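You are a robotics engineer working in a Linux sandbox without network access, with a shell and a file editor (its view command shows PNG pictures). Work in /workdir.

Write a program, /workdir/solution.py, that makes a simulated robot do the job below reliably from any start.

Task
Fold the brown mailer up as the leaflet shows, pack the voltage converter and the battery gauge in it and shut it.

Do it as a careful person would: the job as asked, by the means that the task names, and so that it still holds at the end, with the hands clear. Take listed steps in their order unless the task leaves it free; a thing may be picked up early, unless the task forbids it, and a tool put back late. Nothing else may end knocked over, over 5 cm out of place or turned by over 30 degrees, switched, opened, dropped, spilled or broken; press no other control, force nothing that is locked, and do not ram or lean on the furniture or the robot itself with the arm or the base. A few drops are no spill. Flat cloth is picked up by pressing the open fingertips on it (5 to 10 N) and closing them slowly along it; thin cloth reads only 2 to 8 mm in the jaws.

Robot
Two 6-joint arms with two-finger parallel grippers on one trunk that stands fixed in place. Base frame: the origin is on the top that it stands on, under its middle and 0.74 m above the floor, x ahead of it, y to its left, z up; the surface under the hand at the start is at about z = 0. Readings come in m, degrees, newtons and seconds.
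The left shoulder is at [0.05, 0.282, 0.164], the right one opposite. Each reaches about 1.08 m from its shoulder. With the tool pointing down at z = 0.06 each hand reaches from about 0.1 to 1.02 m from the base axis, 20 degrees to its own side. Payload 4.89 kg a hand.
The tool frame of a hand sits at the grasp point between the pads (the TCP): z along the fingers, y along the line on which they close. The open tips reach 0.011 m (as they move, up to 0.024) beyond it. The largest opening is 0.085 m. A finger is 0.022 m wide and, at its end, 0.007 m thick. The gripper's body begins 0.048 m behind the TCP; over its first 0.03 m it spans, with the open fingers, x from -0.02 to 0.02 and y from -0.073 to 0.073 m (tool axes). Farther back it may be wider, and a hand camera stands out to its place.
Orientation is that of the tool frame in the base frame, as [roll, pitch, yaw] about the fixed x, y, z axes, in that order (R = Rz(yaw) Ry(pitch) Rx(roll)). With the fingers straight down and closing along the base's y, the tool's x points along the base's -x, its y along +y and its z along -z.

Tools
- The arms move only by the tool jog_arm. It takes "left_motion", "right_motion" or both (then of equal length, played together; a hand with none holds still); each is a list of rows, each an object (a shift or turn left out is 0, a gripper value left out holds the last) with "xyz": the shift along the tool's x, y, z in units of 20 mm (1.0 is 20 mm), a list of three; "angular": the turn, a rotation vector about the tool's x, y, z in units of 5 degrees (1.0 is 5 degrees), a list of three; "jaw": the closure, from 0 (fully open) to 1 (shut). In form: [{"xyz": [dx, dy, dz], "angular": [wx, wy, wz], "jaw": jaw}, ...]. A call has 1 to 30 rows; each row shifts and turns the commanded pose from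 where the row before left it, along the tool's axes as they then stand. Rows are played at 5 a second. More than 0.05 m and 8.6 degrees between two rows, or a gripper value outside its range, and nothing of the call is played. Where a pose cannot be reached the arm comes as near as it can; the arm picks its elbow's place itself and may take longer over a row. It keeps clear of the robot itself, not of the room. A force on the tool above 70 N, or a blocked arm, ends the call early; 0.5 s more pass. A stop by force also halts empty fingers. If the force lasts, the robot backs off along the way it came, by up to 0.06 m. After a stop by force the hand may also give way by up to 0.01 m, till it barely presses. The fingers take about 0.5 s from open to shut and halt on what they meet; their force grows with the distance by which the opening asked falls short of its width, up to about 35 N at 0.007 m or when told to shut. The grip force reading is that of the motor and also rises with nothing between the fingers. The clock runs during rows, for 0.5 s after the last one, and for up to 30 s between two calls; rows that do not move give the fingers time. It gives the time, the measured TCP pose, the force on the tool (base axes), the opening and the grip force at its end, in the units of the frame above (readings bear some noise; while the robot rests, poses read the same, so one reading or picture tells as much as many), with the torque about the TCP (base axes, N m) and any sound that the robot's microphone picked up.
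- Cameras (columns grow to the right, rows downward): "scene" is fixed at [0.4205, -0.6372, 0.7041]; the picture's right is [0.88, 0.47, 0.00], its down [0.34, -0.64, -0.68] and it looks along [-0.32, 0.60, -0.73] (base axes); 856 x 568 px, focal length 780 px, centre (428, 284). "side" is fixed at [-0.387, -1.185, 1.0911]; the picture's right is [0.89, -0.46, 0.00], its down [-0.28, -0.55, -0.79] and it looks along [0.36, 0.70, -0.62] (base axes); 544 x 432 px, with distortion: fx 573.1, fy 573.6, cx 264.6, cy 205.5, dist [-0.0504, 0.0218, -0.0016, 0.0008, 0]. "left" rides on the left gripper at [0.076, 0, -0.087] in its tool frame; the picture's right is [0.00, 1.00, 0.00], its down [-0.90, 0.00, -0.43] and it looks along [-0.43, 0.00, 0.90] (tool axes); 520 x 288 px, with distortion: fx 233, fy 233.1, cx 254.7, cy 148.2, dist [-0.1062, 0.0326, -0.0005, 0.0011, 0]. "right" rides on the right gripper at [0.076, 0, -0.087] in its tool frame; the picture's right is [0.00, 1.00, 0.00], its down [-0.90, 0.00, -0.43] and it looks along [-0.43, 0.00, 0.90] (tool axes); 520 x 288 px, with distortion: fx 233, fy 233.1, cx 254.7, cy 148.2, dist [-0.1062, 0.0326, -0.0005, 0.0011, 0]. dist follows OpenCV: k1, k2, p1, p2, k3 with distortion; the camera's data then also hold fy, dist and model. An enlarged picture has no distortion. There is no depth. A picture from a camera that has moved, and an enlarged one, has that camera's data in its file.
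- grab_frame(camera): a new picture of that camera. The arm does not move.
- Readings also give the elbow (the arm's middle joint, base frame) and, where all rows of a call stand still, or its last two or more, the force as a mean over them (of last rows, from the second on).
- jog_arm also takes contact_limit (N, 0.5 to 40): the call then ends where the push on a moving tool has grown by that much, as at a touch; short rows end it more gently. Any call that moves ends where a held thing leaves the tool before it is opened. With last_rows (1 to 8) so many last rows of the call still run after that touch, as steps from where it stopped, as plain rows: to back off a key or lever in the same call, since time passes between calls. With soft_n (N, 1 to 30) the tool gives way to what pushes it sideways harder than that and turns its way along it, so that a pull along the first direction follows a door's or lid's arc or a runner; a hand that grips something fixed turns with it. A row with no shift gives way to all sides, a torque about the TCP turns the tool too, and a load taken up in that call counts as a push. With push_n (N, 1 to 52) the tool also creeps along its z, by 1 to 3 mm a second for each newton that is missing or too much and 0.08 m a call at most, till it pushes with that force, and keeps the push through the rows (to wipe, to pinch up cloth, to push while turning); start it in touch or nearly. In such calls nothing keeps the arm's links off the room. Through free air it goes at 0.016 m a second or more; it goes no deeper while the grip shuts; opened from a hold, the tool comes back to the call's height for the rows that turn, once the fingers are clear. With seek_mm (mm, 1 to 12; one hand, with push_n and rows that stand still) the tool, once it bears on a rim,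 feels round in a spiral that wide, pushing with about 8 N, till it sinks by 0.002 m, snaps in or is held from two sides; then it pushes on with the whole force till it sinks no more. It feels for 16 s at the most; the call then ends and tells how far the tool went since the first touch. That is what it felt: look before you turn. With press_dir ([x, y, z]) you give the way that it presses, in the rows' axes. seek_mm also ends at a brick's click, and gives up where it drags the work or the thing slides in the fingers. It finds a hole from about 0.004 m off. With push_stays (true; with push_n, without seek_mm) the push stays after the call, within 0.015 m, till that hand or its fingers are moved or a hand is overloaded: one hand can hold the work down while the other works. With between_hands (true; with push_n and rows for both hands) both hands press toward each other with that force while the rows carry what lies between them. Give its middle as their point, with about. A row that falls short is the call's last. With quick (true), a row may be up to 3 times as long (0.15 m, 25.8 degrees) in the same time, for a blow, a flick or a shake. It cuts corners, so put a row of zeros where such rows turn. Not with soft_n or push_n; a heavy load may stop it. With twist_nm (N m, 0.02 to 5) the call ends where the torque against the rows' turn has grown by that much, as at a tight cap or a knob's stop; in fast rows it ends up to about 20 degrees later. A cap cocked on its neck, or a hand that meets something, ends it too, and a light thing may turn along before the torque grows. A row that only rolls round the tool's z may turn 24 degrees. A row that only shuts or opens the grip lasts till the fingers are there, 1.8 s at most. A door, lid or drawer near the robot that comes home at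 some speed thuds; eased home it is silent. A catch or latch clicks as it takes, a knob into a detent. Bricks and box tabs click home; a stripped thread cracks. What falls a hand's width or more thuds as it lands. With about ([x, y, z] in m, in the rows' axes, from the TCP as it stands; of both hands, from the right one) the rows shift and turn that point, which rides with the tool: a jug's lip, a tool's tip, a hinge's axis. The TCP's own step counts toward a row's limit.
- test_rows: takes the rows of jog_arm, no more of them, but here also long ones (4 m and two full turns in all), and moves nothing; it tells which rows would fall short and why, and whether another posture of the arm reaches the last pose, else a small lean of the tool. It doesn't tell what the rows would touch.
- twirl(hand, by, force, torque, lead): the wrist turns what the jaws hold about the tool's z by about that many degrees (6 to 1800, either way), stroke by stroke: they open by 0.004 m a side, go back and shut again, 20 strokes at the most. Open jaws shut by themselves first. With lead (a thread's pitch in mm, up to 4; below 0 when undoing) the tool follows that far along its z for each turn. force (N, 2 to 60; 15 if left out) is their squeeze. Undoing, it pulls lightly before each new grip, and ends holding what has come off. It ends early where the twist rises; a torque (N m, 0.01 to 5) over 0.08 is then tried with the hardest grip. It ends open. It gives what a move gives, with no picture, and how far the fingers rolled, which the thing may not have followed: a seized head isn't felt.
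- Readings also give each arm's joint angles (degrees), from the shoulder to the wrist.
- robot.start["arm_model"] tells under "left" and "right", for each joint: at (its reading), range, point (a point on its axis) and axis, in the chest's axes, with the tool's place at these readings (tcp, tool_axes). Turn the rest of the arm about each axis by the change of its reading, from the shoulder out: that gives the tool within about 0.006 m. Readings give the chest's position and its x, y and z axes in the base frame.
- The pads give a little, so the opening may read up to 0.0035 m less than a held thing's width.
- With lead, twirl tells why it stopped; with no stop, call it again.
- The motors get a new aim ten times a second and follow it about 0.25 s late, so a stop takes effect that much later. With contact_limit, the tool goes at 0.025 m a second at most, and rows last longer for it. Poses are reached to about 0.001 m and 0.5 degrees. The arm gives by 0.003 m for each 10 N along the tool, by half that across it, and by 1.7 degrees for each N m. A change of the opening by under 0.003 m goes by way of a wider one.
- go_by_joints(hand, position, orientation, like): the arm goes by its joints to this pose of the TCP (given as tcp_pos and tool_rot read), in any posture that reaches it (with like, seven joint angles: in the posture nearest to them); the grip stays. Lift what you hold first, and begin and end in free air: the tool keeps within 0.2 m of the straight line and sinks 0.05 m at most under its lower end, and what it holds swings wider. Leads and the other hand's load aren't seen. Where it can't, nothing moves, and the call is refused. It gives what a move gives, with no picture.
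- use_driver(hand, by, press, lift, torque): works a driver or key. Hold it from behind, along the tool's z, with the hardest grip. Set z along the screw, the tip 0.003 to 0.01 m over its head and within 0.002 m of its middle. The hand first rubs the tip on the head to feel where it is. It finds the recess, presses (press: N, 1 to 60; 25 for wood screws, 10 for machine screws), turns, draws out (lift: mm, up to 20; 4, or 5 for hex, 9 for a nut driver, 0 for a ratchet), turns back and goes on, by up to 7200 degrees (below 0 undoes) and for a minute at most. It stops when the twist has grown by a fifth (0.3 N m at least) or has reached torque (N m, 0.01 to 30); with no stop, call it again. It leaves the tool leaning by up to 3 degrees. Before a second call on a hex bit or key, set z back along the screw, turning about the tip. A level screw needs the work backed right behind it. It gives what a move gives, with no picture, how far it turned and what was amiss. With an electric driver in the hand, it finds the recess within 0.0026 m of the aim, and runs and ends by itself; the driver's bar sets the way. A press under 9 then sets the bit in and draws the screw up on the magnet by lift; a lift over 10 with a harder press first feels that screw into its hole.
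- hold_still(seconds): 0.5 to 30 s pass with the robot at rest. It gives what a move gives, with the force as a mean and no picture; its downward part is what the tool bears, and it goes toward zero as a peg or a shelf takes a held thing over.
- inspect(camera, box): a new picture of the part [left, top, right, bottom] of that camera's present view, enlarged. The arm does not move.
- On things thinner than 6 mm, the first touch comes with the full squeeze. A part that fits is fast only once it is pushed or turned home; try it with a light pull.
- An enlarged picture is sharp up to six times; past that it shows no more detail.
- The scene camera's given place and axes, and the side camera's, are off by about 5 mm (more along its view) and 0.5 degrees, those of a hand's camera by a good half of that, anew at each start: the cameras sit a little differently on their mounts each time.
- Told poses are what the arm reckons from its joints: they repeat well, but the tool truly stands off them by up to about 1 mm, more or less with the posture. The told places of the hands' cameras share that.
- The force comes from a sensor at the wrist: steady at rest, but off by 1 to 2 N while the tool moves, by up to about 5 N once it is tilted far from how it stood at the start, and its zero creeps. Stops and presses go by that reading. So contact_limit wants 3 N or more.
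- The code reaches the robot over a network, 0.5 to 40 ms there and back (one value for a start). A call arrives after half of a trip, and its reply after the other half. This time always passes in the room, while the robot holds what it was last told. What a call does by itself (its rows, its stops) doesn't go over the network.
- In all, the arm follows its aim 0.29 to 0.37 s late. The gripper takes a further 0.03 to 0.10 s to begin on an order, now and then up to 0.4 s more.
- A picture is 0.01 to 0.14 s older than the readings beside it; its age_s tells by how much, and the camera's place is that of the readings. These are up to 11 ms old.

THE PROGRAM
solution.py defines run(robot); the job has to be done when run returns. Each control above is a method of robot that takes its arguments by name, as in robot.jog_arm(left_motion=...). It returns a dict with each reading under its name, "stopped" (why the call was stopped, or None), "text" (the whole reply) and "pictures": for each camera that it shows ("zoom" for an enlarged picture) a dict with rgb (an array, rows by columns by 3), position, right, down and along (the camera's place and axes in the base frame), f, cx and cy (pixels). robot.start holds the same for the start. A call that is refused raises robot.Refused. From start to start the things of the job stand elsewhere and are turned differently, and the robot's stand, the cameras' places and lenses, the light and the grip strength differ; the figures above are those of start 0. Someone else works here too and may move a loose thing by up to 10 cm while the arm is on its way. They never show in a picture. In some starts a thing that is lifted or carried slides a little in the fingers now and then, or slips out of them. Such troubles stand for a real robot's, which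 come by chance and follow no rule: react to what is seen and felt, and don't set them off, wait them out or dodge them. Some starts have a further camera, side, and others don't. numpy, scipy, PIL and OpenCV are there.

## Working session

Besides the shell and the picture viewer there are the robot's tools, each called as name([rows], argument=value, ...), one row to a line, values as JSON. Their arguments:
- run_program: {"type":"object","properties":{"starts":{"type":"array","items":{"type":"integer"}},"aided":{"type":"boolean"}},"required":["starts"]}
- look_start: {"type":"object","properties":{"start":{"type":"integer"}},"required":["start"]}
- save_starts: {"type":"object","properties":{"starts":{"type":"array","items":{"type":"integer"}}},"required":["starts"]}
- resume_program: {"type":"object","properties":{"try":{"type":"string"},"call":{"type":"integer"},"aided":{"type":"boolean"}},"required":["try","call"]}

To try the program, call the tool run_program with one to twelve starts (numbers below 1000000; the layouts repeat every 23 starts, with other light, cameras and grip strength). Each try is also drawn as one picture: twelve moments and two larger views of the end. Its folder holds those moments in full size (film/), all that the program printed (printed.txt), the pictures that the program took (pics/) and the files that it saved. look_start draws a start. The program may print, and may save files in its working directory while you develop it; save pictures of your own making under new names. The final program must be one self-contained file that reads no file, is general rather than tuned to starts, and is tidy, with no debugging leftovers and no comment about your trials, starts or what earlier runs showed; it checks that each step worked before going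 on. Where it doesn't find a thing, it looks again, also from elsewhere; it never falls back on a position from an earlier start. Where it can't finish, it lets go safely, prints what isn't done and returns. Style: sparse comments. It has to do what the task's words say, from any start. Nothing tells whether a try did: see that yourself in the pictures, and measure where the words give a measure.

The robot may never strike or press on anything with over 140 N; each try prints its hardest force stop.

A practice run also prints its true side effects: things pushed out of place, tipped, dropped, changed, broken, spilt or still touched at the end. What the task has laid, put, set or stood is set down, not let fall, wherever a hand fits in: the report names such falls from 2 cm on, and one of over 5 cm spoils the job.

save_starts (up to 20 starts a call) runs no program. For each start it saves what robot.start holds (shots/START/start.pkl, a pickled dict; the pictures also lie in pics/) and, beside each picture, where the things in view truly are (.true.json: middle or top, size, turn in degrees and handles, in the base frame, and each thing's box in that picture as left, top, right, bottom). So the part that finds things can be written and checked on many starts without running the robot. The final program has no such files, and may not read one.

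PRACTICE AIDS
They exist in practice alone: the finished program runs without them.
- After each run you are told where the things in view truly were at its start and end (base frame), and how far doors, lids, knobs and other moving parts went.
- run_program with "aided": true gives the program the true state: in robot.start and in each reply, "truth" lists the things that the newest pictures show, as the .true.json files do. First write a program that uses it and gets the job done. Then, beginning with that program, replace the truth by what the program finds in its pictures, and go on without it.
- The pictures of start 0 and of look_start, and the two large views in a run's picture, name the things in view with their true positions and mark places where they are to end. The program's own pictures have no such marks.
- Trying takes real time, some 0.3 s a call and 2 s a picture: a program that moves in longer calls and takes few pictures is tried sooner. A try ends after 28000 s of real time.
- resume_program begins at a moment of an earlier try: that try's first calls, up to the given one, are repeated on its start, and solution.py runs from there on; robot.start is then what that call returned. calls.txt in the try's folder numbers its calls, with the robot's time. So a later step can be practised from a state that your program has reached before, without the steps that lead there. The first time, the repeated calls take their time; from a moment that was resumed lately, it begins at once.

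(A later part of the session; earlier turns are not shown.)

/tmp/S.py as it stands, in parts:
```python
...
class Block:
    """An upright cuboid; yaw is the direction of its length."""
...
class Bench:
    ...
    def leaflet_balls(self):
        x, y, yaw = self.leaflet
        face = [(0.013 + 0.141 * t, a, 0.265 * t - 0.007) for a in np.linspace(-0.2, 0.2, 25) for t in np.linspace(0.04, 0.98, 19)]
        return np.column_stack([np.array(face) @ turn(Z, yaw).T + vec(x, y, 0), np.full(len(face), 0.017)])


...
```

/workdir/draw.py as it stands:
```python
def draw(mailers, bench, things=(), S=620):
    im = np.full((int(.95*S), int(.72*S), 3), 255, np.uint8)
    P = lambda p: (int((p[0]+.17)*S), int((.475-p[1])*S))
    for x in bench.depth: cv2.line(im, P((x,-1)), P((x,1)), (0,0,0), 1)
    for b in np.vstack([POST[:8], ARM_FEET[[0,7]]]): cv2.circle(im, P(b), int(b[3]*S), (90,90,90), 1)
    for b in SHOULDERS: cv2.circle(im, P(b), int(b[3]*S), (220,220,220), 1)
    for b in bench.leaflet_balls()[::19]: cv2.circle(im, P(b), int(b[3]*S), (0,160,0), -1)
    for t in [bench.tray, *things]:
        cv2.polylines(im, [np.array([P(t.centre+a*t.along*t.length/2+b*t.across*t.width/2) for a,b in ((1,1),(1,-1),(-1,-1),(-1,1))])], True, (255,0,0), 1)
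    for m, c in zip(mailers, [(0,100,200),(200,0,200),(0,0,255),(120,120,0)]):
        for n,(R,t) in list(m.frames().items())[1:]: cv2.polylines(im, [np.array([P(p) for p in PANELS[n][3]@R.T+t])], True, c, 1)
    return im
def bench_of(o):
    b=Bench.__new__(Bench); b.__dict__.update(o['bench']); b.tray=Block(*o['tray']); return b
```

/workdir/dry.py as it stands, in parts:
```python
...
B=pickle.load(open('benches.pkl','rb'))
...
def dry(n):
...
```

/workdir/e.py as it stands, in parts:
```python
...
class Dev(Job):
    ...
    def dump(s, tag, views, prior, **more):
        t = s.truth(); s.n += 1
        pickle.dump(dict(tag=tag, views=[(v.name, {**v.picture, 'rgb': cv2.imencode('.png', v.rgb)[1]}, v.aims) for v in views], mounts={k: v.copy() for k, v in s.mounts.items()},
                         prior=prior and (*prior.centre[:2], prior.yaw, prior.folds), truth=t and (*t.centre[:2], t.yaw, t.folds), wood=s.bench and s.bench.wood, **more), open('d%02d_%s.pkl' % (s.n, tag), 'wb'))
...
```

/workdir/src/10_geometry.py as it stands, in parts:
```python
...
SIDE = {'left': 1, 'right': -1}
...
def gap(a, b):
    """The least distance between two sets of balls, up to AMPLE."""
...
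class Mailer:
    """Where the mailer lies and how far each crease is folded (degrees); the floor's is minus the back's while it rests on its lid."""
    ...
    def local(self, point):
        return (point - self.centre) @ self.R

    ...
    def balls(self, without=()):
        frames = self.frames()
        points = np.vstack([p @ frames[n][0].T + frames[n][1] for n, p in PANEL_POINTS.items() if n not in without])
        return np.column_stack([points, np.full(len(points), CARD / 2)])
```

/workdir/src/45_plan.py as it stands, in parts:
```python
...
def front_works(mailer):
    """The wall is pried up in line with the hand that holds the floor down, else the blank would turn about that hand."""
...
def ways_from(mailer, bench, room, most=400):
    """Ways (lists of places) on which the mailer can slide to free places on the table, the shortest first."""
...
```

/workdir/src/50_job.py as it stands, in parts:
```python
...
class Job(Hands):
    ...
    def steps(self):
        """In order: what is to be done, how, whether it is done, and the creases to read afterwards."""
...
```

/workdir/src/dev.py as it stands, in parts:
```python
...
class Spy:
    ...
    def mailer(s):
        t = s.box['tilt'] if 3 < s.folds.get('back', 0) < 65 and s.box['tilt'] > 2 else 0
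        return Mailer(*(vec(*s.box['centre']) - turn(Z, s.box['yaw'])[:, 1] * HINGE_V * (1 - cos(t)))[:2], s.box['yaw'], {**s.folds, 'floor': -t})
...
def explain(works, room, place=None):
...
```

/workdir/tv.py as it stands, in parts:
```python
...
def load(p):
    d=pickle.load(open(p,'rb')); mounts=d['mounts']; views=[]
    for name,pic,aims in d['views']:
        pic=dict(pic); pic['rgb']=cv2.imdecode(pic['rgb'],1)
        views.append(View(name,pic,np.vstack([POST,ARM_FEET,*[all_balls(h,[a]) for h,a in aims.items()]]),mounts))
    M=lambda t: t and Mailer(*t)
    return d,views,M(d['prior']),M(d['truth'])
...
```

View /workdir/v.png

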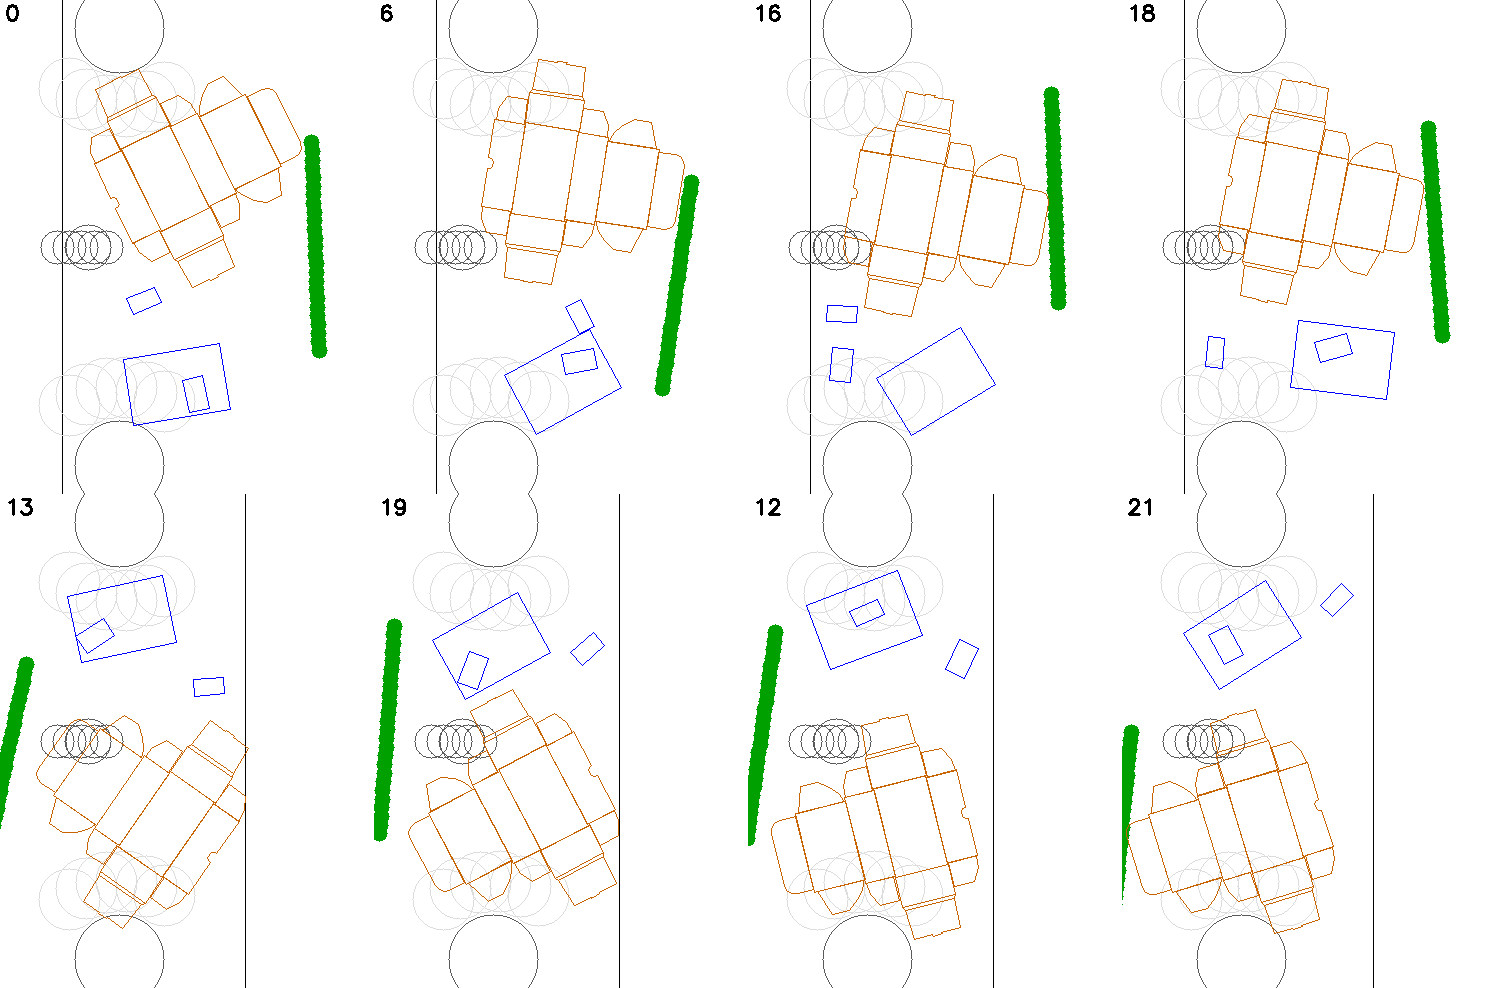

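```bash
cd /workdir; export OMP_NUM_THREADS=1; cat > t2.py <<'E'
# dry run up to the failure; saves the state
exec(open('dry.py').read().split("if __name__")[0])
for N in map(int,sys.argv[1:]):
    j=dry(N)
    pickle.dump(dict(m=(*j.mailer.centre[:2],j.mailer.yaw,j.mailer.folds),things=[(t.centre,t.yaw,t.length,t.width) for t in j.things.values()],aim=j.rig.aim),open('/tmp/state%d.pkl'%N,'wb'))
E
cat > st.py <<'E'
exec(open('/workdir/dry.py').read().split("if __name__")[0]); exec(open('/workdir/draw.py').read())
def state(N):
    s=pickle.load(open('/tmp/state%d.pkl'%N,'rb')); b=bench_of(B[N]); th=[Block(*t) for t in s['things']]
    room=np.vstack([b.leaflet_balls(),b.tray.balls(.006,.006,hollow=True)]+[t.balls(.009,.011) for t in th])
    return Mailer(*s['m']),b,room,th
E
pkill -f 'dry.py 6'; (python t2.py 0 13 19 > a2.txt &) ; python t2.py 16 > b2.txt; sleep 45; cat a2.txt b2.txt
```

```text
0 (15,13,-64) | clpl [l15 (30,-34)] | fowa FAIL the hands find no room to work @arrange<fold_front<dry cpu 8 t 19
13 (15,-16,55) | clpl [l15 (24,28)] | fowa ->r(22,-18,55) R015 | crwa ->l(23,-16,75) R-12 | fowa FAIL the hands find no room to work @arrange<fold_back<dry cpu 28 t 211
19 (16,-11,118) | clpl [l15 (24,28)] | fowa L013 | crwa ->l(21,-3,143) L-4 | fowa FAIL the hands find no room to work @arrange<fold_back<dry cpu 75 t 176
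16 (14,8,-101) | clpl [l15 (30,-32)] | fowa ->l(26,9,-101) L015 | crwa L-15 | fowa ->l(20,-5,-156) L-14 | roen FAIL the hands find no room to work @arrange<close_end<dry cpu 69 t 304
```

```bash
cd /workdir; export OMP_NUM_THREADS=1; cat > /tmp/m.py <<'E'
exec(open('/workdir/st.py').read())
m,b,room,th=state(0)
W=list(front_works(m))
ways=list(ways_from(m,b,room,most=10000)); print(len(ways), np.ptp([w[-1].centre[:2] for w in ways],axis=0), np.min([w[-1].centre[:2] for w in ways],axis=0), np.max([w[-1].centre[:2] for w in ways],axis=0))
explain(W,room)
for w in (max(ways,key=lambda w:w[-1].centre[0]),min(ways,key=lambda w:w[-1].centre[1])):
    print(w[-1].centre); explain(W,room,w[-1])
ims=[draw([m,w[-1]],b,th,S=520)]
for N in (13,19,16):
    m,b,room,th=state(N)
    ways=list(ways_from(m,b,room,most=100000)); P=np.array([(*w[-1].centre[:2],w[-1].yaw) for w in ways]); print(N,len(ways),P.min(0),P.max(0))
    ims.append(draw([m,ways[P[:,2].argmin()][-1],ways[P[:,2].argmax()][-1]],b,th,S=520))
cv2.imwrite('/workdir/v.png',np.hstack(ims))
E
python /tmp/m.py
```

```text
12 [0.02 0.05] [0.128 0.072] [0.148 0.122]
  end 0 space 30 r#20 card 30 table 29 ; l#1 card 30 hand-post -23 ; l#4 card 30 reach 10
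  end 0 space 30 l#20 card 30 table 29 ; r#1 card 30 hand-post -23 ; r#9 card 30 hand-post -46
  end 0 space 30 r#20 card 30 table 29 ; l#0 card 30 hand-post 9 ; l#8 card 30 reach 10
  end 0 space 30 l#28 card 25 table 29 ; r#0 card 30 lower-post -32 ; r#5 card 30 hand-post -46
  end 0 space 30 r#20 card 30 table 29 ; l#1 card 30 hand-post -23 ; l#4 card 30 reach 10
  end 0 space 30 l#20 card 30 table 29 ; r#1 card 30 hand-post -23 ; r#9 card 30 hand-post -46
  end 0 space 30 r#20 card 30 table 29 ; l#0 card 30 reach 19 ; l#8 card 30 reach 10
  end 0 space 30 l#28 card 24 table 29 ; r#0 card 30 lower-post -42 ; r#5 card 30 hand-post -46
[0.148 0.122 0.   ]
  end 0 space 30 r#20 card 30 table 29 ; l#1 card 30 hand-post -27 ; l#5 card 30 hand-post 13
  end 0 space 30 l#20 card 30 table 29 ; r#1 card 30 hand-post -27 ; r#9 card 30 hand-post -39
  end 0 space 30 r#20 card 30 table 29 ; l#0 card 30 hand-post -1 ; l#9 card 30 hand-post 13
  end 0 space 30 l#20 card 30 reach 27 ; r#0 card 30 lower-post -32 ; r#5 card 30 hand-post -39
  end 0 space 30 r#20 card 30 table 29 ; l#1 card 30 hand-post -23 ; l#5 card 30 hand-post 13
  end 0 space 30 l#20 card 30 table 29 ; r#1 card 30 hand-post -23 ; r#9 card 30 hand-post -39
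  end 0 space 30 r#20 card 30 table 29 ; l#0 card 30 hand-post 26 ; l#9 card 30 hand-post 13
  end 0 space 30 l#28 card 24 table 29 ; r#0 card 30 lower-post -45 ; r#5 card 30 hand-post -39
[0.148 0.072 0.   ]
  end 0 space 15 r#20 card 30 table 29 ; l#0 card 30 hand-post -45 ; l#5 card 30 hand-post -35
  end 0 space 15 l#20 card 30 table 29 ; r#0 card 30 hand-post -45 ; r#8 card 30 hand-post -44
  end 0 space 15 r#20 card 30 table 29 ; l#0 card 30 hand-post -48 ; l#9 card 30 hand-post -35
  end 0 space 15 l#20 card 30 table 29 ; r#0 card 30 hand-post -48 ; r#4 card 30 hand-post -44
  end 0 space 15 r#20 card 30 table 29 ; l#0 card 30 hand-post -48 ; l#5 card 30 hand-post -35
  end 0 space 15 l#20 card 30 table 29 ; r#0 card 30 hand-post -48 ; r#8 card 30 hand-post -44
  end 0 space 15 r#20 card 30 table 29 ; l#0 card 30 hand-post -22 ; l#9 card 30 hand-post -35
  end 0 space 15 l#20 card 30 table 29 ; r#0 card 30 lower-post -39 ; r#4 card 30 hand-post -44
13 545 [ 0.14  -0.231 70.   ] [  0.26   -0.021 145.   ]
19 233 [ 0.146 -0.219 78.   ] [  0.256  -0.029 143.   ]
16 22969 [   0.05    -0.248 -336.   ] [ 0.39   0.242 24.   ]
```

View /workdir/v.png

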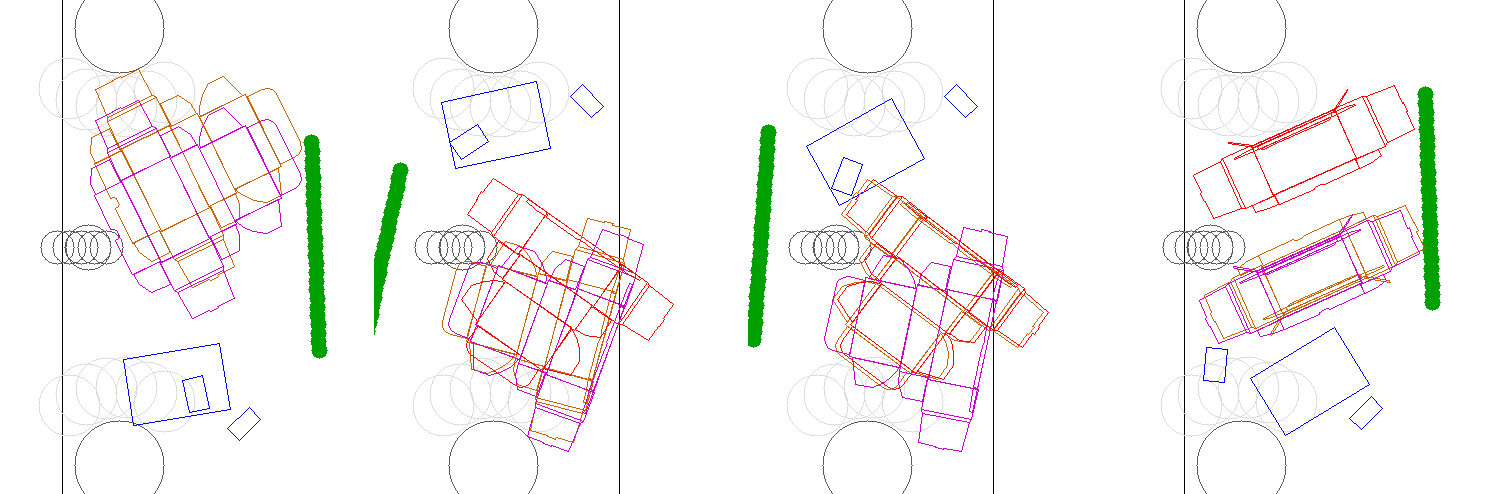

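```bash
cd /workdir; ls runs | tail -12; ls runs/051_start16 | head -30; head -20 runs/051_start16/log.txt | cut -c1-200; head -12 runs/051_start6/log.txt | cut -c1-200; grep -il leaflet runs/051_start16/*.txt runs/051_start16/*.json 2>/dev/null; python -c "
import json
for n in (0,16):
  for t in json.load(open(f'/workdir/shots/{n}/pics/000_scene.true.json')) if 0 else []: print(t)
"; ls shots/16 shots/16/pics
```

```text
053_start1
053_start11
053_start12
053_start15
053_start17
053_start18
053_start19
053_start22
053_start4
053_start7
053_start9
054_start3
calls.txt
d01_survey.pkl
d02_thing.pkl
d03_confirm.pkl
d04_locate.pkl
d05_confirm.pkl
d06_locate.pkl
d07_confirm.pkl
d08_locate.pkl
d09_confirm.pkl
d10_locate.pkl
d11_confirm.pkl
d12_locate.pkl
d13_locate.pkl
d14_confirm.pkl
d15_locate.pkl
d16_confirm.pkl
d17_locate.pkl
d18_confirm.pkl
d19_locate.pkl
d20_confirm.pkl
d21_locate.pkl
d22_confirm.pkl
d23_locate.pkl
d24_locate.pkl
d25_confirm.pkl
d26_locate.pkl
d27_confirm.pkl
d28_locate.pkl
d29_confirm.pkl
[26] t=64 survey err 0.6 0.2 -0.3 agree 0.27 leaf [0.4  0.09 2.  ] [-0.05   0.622] things 2
[26] t=64 clearing the work place
[29] t=78   thing ([1, 1], -1) close 0.85 ([-1, -1], -1)
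[41] t=107 folding the front wall
[41] t=107   slide left [0.3001 0.0814] -101.28656427186495
   [48] stop: row 7 (left hand): the held thing left the tool; the commanded p
   [50] stop: row 3 (left hand): the held thing left the tool; the commanded p
[66] t=195   seen err 0.3 0.2 -0.4  moved -24 88 -2 agree 0.25 | true  | est 
[66] t=195   slide right [ 0.1991 -0.0794] -174.43822600128863
   [73] stop: row 9 (right hand): the held thing left the tool; the commanded 
   [75] stop: row 3 (right hand): the held thing left the tool; the commanded 
[92] t=297   seen err -0.2 -0.4 0.3  moved 65 -9 -82 agree 0.26 | true  | est 
[92] t=297   slide right [ 0.1996 -0.1148] -176.7068151405074
   [98] stop: row 14 (right hand): the held thing left the tool; the commanded
   [100] stop: row 3 (right hand): the held thing left the tool; the commanded 
[124] t=415   seen err 0.4 -1.1 -0.5  moved 48 -17 -92 agree 0.27 | true  | est 
[124] t=415   slide right [ 0.191  -0.1265] -175.53346020704447
   [131] stop: row 9 (right hand): the held thing left the tool; the commanded 
   [133] stop: row 3 (right hand): the held thing left the tool; the commanded 
[163] t=557   seen err 0.1 -0.4 -0.6  moved 34 -20 -93 agree 0.28 | true  | est 
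[25] t=60 survey err 0.2 -0.0 0.1 agree 0.22 leaf [  0.39  -0.07 352.  ] [-0.05   0.626] things 2
[25] t=60 clearing the work place
[28] t=72   thing ([-2, 1], -1) close 0.78 ([-4, 0], -1)
[40] t=102 folding the front wall
[40] t=102   plan left 0 room 8 [24, 0, 10] cpu 2
   [47] stop: row 11 (left hand): the arm was blocked; the commanded pose is n
   [47] ['the left forearm leant on something, up to 54 N', 'hardest press of base, trunk or arm so far: 38 N']
folding the front wall: the left hand was stopped on its way: stopped in row 11 (left hand): the arm was blocked; the commanded pose is now the measured one
   [48] ['hardest press of base, trunk or arm so far: 38 N']
   [49] ['hardest press of base, trunk or arm so far: 38 N']
   [50] ['hardest press of base, trunk or arm so far: 38 N']
   [51] ['hardest press of base, trunk or arm so far: 38 N']
shots/16:
pics
start.pkl

shots/16/pics:
000_left.json
000_left.png
000_left.true.json
000_right.json
000_right.png
000_right.true.json
000_scene.json
000_scene.png
000_scene.true.json
000_side.json
000_side.png
000_side.true.json
```

```bash
cd /workdir; cat shots/16/pics/000_scene.true.json | python -c "
import json,sys
d=json.load(sys.stdin)
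for t in (d if isinstance(d,list) else d.get('things',d)):
    if 'mailer' not in t['name'] or t['name']=='brown mailer': print(t)
"; ls runs/051_start16 | grep -v pkl; ls runs/051_start16/film; grep -n 'box' runs/051_start16/trace.txt | sed -n '15,50p' | cut -c1-220
```

```text
{'name': 'brown mailer', 'centre': [0.14, 0.082, 0.002], 'size': [0.176, 0.103, 0.003], 'yaw': -101.0, 'tilt': 0, 'foot_top_z': [0.0, 0.003], 'box': [215, 246, 329, 341]}
{'name': 'voltage converter', 'centre': [0.01, -0.227, 0.008], 'size': [0.068, 0.04, 0.016], 'yaw': 84.0, 'tilt': 0, 'foot_top_z': [0.0, 0.017], 'box': [337, 428, 389, 479]}
{'name': 'battery gauge', 'centre': [0.011, -0.129, 0.009], 'size': [0.058, 0.032, 0.017], 'yaw': 178.0, 'tilt': 0, 'foot_top_z': [0.0, 0.017], 'box': [287, 391, 331, 434]}
calls.txt
film
film.png
log.txt
pics
printed.txt
solution.py
trace.txt
00_0s.png
01_56s.png
02_139s.png
03_259s.png
04_464s.png
05_740s.png
06_1174s.png
07_1502s.png
08_1861s.png
09_2317s.png
10_2865s.png
11_3417s.png
15:22 56 j R=24  | r [27.3, 84.5, 254.9] o85.1 F[-0.3, 0.8, 0.0] | box 0.14 0.082 0.002 -101.0 0 
16:23 57 j R=1  | r [25.9, 86.0, 257.0] o85.1 F[-0.4, 0.2, -0.1] | box 0.14 0.082 0.002 -101.0 0 
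17:25 63 j R=24  | box 0.14 0.082 0.002 -101.0 0 
18:26 64 j R=1  | box 0.14 0.082 0.002 -101.0 0 
19:27 77 j L=30  | l [231.2, -81.8, 90.9] o56.1 F[0.3, 0.1, 0.1] | box 0.14 0.082 0.002 -101.0 0 
20:28 78 j L=1  | l [232.1, -78.9, 90.9] o56.1 F[-0.4, 0.1, 1.0] | box 0.14 0.082 0.002 -101.0 0 
21:30 80 j L=8 contact_l=10  | l [231.2, -78.7, 52.8] o56.1 F[-0.8, 0.5, 0.8] | box 0.14 0.082 0.002 -101.0 0 
22:31 83 j L=11 contact_l=5  | l [231.5, -78.6, 31.1] o56.1 F[0.3, 0.5, 0.2] | box 0.14 0.082 0.002 -101.0 0 
23:32 85 j L=2  | l [231.5, -78.5, 31.3] o31.9 F[-0.4, 0.8, 1.8] | box 0.14 0.082 0.002 -101.0 0 
24:33 86 j L=3  | l [231.0, -79.1, 91.0] o31.9 F[0.7, 0.5, 0.7] | box 0.14 0.082 0.002 -101.0 0 
25:34 91 j L=16  | l [356.9, 237.9, 71.7] o31.9 F[-1.0, -0.1, -0.5] | box 0.14 0.082 0.002 -101.0 0 
26:35 93 j L=6 contact_l=6  | l [356.4, 239.0, 43.1] o31.9 F[-0.6, -0.2, -0.7] | box 0.14 0.082 0.002 -101.0 0 
27:36 96 j L=14 contact_l=4 STOP | l [356.8, 238.5, 31.6] o31.9 F[-0.9, 0.6, 0.6] | box 0.14 0.082 0.002 -101.0 0 
28:37 97 j L=2  | l [356.8, 238.5, 31.5] o40.7 F[-0.4, 0.0, 0.1] | box 0.14 0.082 0.002 -101.0 0 
29:38 98 j L=2  | l [356.8, 238.4, 70.7] o40.7 F[-0.9, 0.0, -0.5] | box 0.14 0.082 0.002 -101.0 0 
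30:39 105 j L=30  | box 0.14 0.082 0.002 -101.0 0 
31:40 106 j L=2  | box 0.14 0.082 0.002 -101.0 0 
32:41 107 j L=1  | box 0.14 0.082 0.002 -101.0 0 
33:42 132 j L=30  | l [0.1, 9.9, 50.2] o60.5 F[-0.3, 0.6, 0.5] | box 0.14 0.082 0.002 -101.0 0 
34:43 132 j L=1  | l [0.1, 9.9, 50.2] o60.5 F[-0.1, -0.0, 0.1] | box 0.14 0.082 0.002 -101.0 0 
35:45 135 j L=1  | l [0.4, 10.2, 28.1] o60.5 F[0.9, -0.2, 0.2] | box 0.14 0.082 0.002 -101.0 0 
36:46 136 j L=8 contact_l=4.0 STOP | l [0.4, 9.9, 21.8] o60.5 F[0.8, 0.6, 1.3] | box 0.14 0.082 0.002 -101.0 0 
37:47 139 j L=6 push_n=15 push_stay=True  | l [1.2, 9.9, 21.3] o61.2 F[-0.7, -2.3, 12.9] | box 0.14 0.082 0.002 -101.0 0 
38:48 141 j L=30 push_n=15 STOP | l [-3.4, 19.3, 22.6] o60.1 F[0.2, 0.1, -0.2] | box 0.152 0.079 0.002 -101.0 0 
39:49 147 j L=26 push_n=15  | l [-24.0, 96.7, 5.9] o65.1 F[1.8, -5.2, 9.5] | box 0.209 0.071 0.002 -99.0 0 
40:50 148 j L=3 STOP | l [-24.6, 97.0, 22.9] o60.1 F[0.1, 0.1, 0.3] | box 0.209 0.071 0.002 -99.0 0 
41:51 150 j L=4  | l [-24.8, 96.6, 59.4] o60.1 F[1.0, 0.2, 0.3] | box 0.209 0.071 0.002 -99.0 0 
42:52 156 j L=24  | l [-52.6, 68.8, 287.1] o85.1 F[-0.2, 0.3, -0.2] | box 0.209 0.071 0.002 -99.0 0 
43:54 160 j L=17  | box 0.209 0.071 0.002 -99.0 0 
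44:55 165 j R=22  | r [8.2, 71.8, 286.7] o85.1 F[-0.7, 1.2, -0.2] | box 0.209 0.071 0.002 -99.0 0 
45:57 171 j R=22  | box 0.209 0.071 0.002 -99.0 0 
46:58 176 j L=19  | l [-28.3, -20.1, 287.2] o85.1 F[0.0, -0.3, 0.3] | box 0.209 0.071 0.002 -99.0 0 
47:60 181 j L=19  | box 0.209 0.071 0.002 -99.0 0 
48:61 182 j L=1  | box 0.209 0.071 0.002 -99.0 0 
49:62 188 j R=23  | r [32.8, -18.4, 287.1] o85.1 F[-0.3, 1.3, 0.5] | box 0.209 0.071 0.002 -99.0 0 
50:63 188 j R=1  | r [31.9, -15.9, 287.1] o85.1 F[-0.5, 0.5, -0.4] | box 0.209 0.071 0.002 -99.0 0 
```

View /workdir/runs/051_start16/film.png

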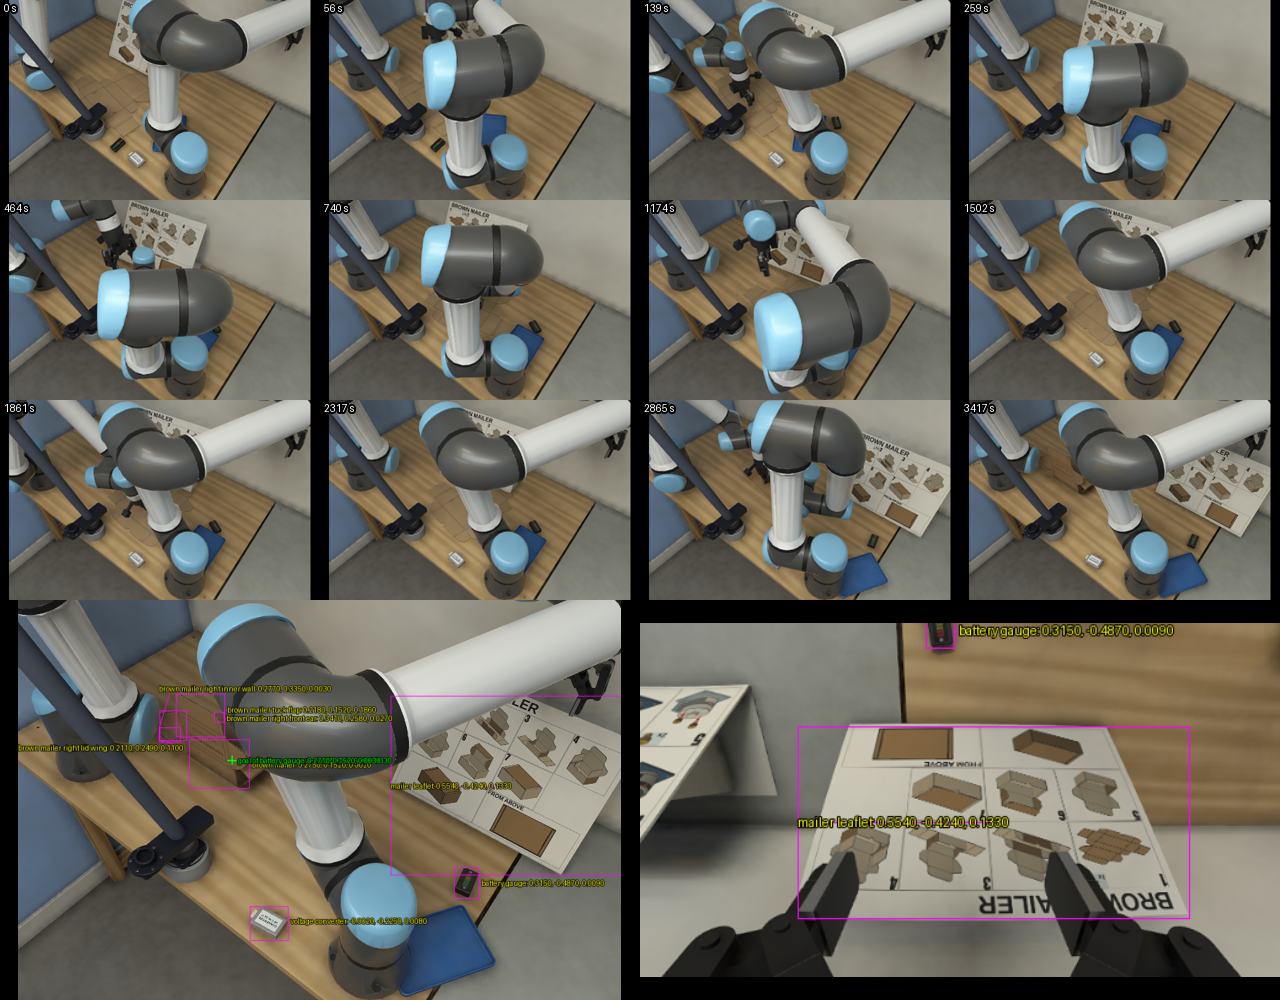

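```bash
cd /workdir; python -c "
import cv2,numpy as np,glob
f=sorted(glob.glob('runs/051_start16/film/*.png'))
ims=[cv2.imread(f[k]) for k in (0,2,3,4,5,6)]
print(ims[0].shape)
ims=[i[:330,150:750] for i in ims]
cv2.imwrite('v.png',np.vstack([np.hstack(ims[:2]),np.hstack(ims[2:4]),np.hstack(ims[4:])]))"; ls runs/051_start16/pics | head -20; for f in runs/043_start{6,16,0}/pics/*left.true.json; do :; done; ls runs/051_start16/pics | wc -l
```

```text
(400, 640, 3)
000_left.json
000_left.png
000_right.json
000_right.png
000_scene.json
000_scene.png
000_side.json
000_side.png
004_left.json
004_left.png
006_left.json
006_left.png
009_left.json
009_left.png
014_right.json
014_right.png
017_right.json
017_right.png
019_right.json
019_right.png
368
```

View /workdir/v.png

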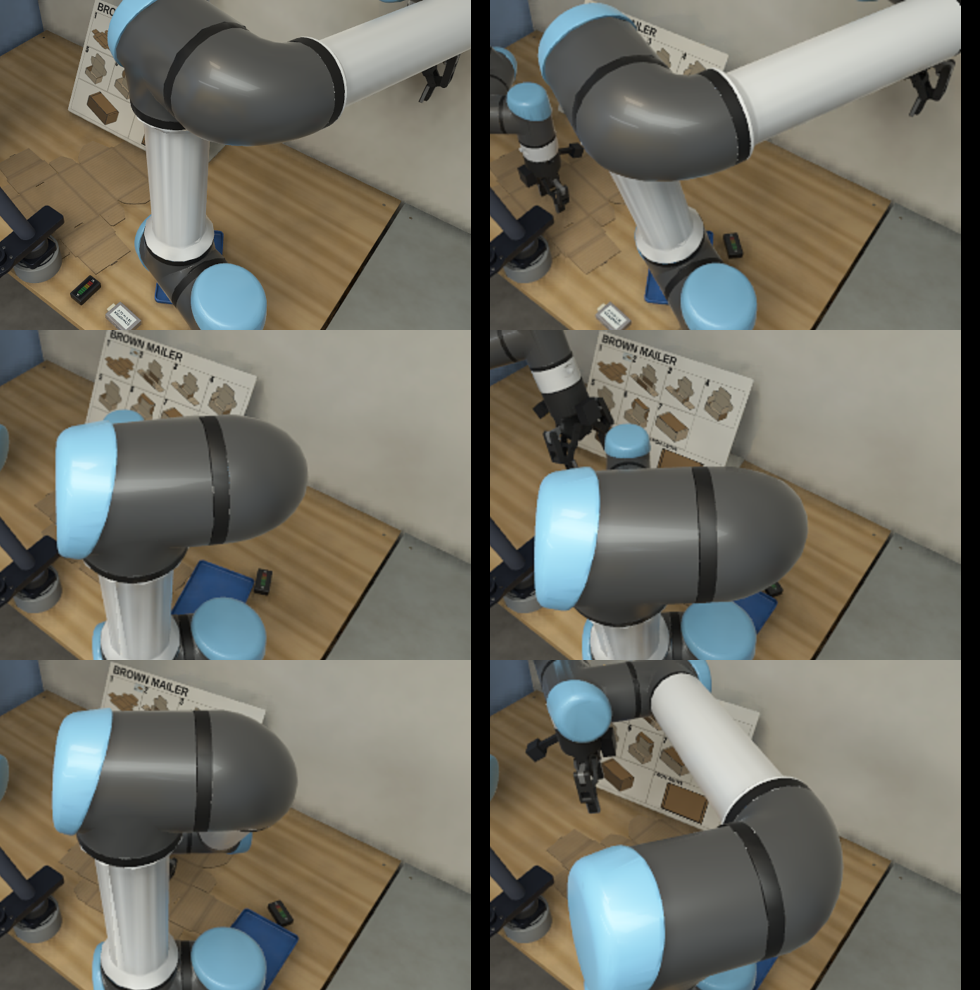

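```bash
cd /workdir; export OMP_NUM_THREADS=1; cat > /tmp/m.py <<'E'
exec(open('/workdir/st.py').read())
for N in (0,6,16,18):
  b=bench_of(B[N]); m=Mailer(*B[N]['m']); room=np.vstack([b.leaflet_balls(),b.tray.balls(.006,.006,hollow=True)])
  for w in front_works(m):
    for h in SIDE:
        sp=w.space[w.space[:,2]>.09]
        W=[list(st.ways(h,m,m,room,sp,-0.01)) for st in w.steps]
        if all(W):
            best=max((min(f0,*[max(min(f,gap(bb,b0)) for f,p,bb in o) for o in W[1:]]),[[q is p0 for q in w.steps[0].paths].index(True)],round(f0*1000),[round(1000*max(gap(bb,b0) for f,p,bb in o)) for o in W[1:]]) for f0,p0,b0 in W[0])
            print(N,h,m.local(w.steps[0].paths[0][2][0]).round(2),[len(x) for x in W],[round(1000*max(f for f,_,_ in x)) for x in W],best)
E
python /tmp/m.py
```

```text
0 left [-0.03  0.01  0.03] [3, 2, 8] [9, 9, 10] (np.float64(-0.007113550326573841), [36], -5, [27, -7])
6 left [0.03 0.01 0.03] [34, 2, 8] [29, 15, 16] (np.float64(0.007835745424242764), [24], 23, [30, 8])
6 left [0.06 0.01 0.03] [38, 2, 8] [29, 7, 16] (np.float64(0.0071818795332609375), [28], 24, [30, 7])
16 left [-0.03  0.01  0.03] [34, 2, 4] [29, 15, 5] (np.float64(-0.002060270013204843), [28], 25, [30, -2])
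18 left [0.03 0.01 0.03] [40, 2, 4] [29, 3, 2] (np.float64(-0.002060270013204836), [24], 25, [30, -2])
18 left [-0.03  0.01  0.03] [29, 2, 4] [27, -7, 2] (np.float64(-0.007351896389619278), [27], 8, [30, 1])
```

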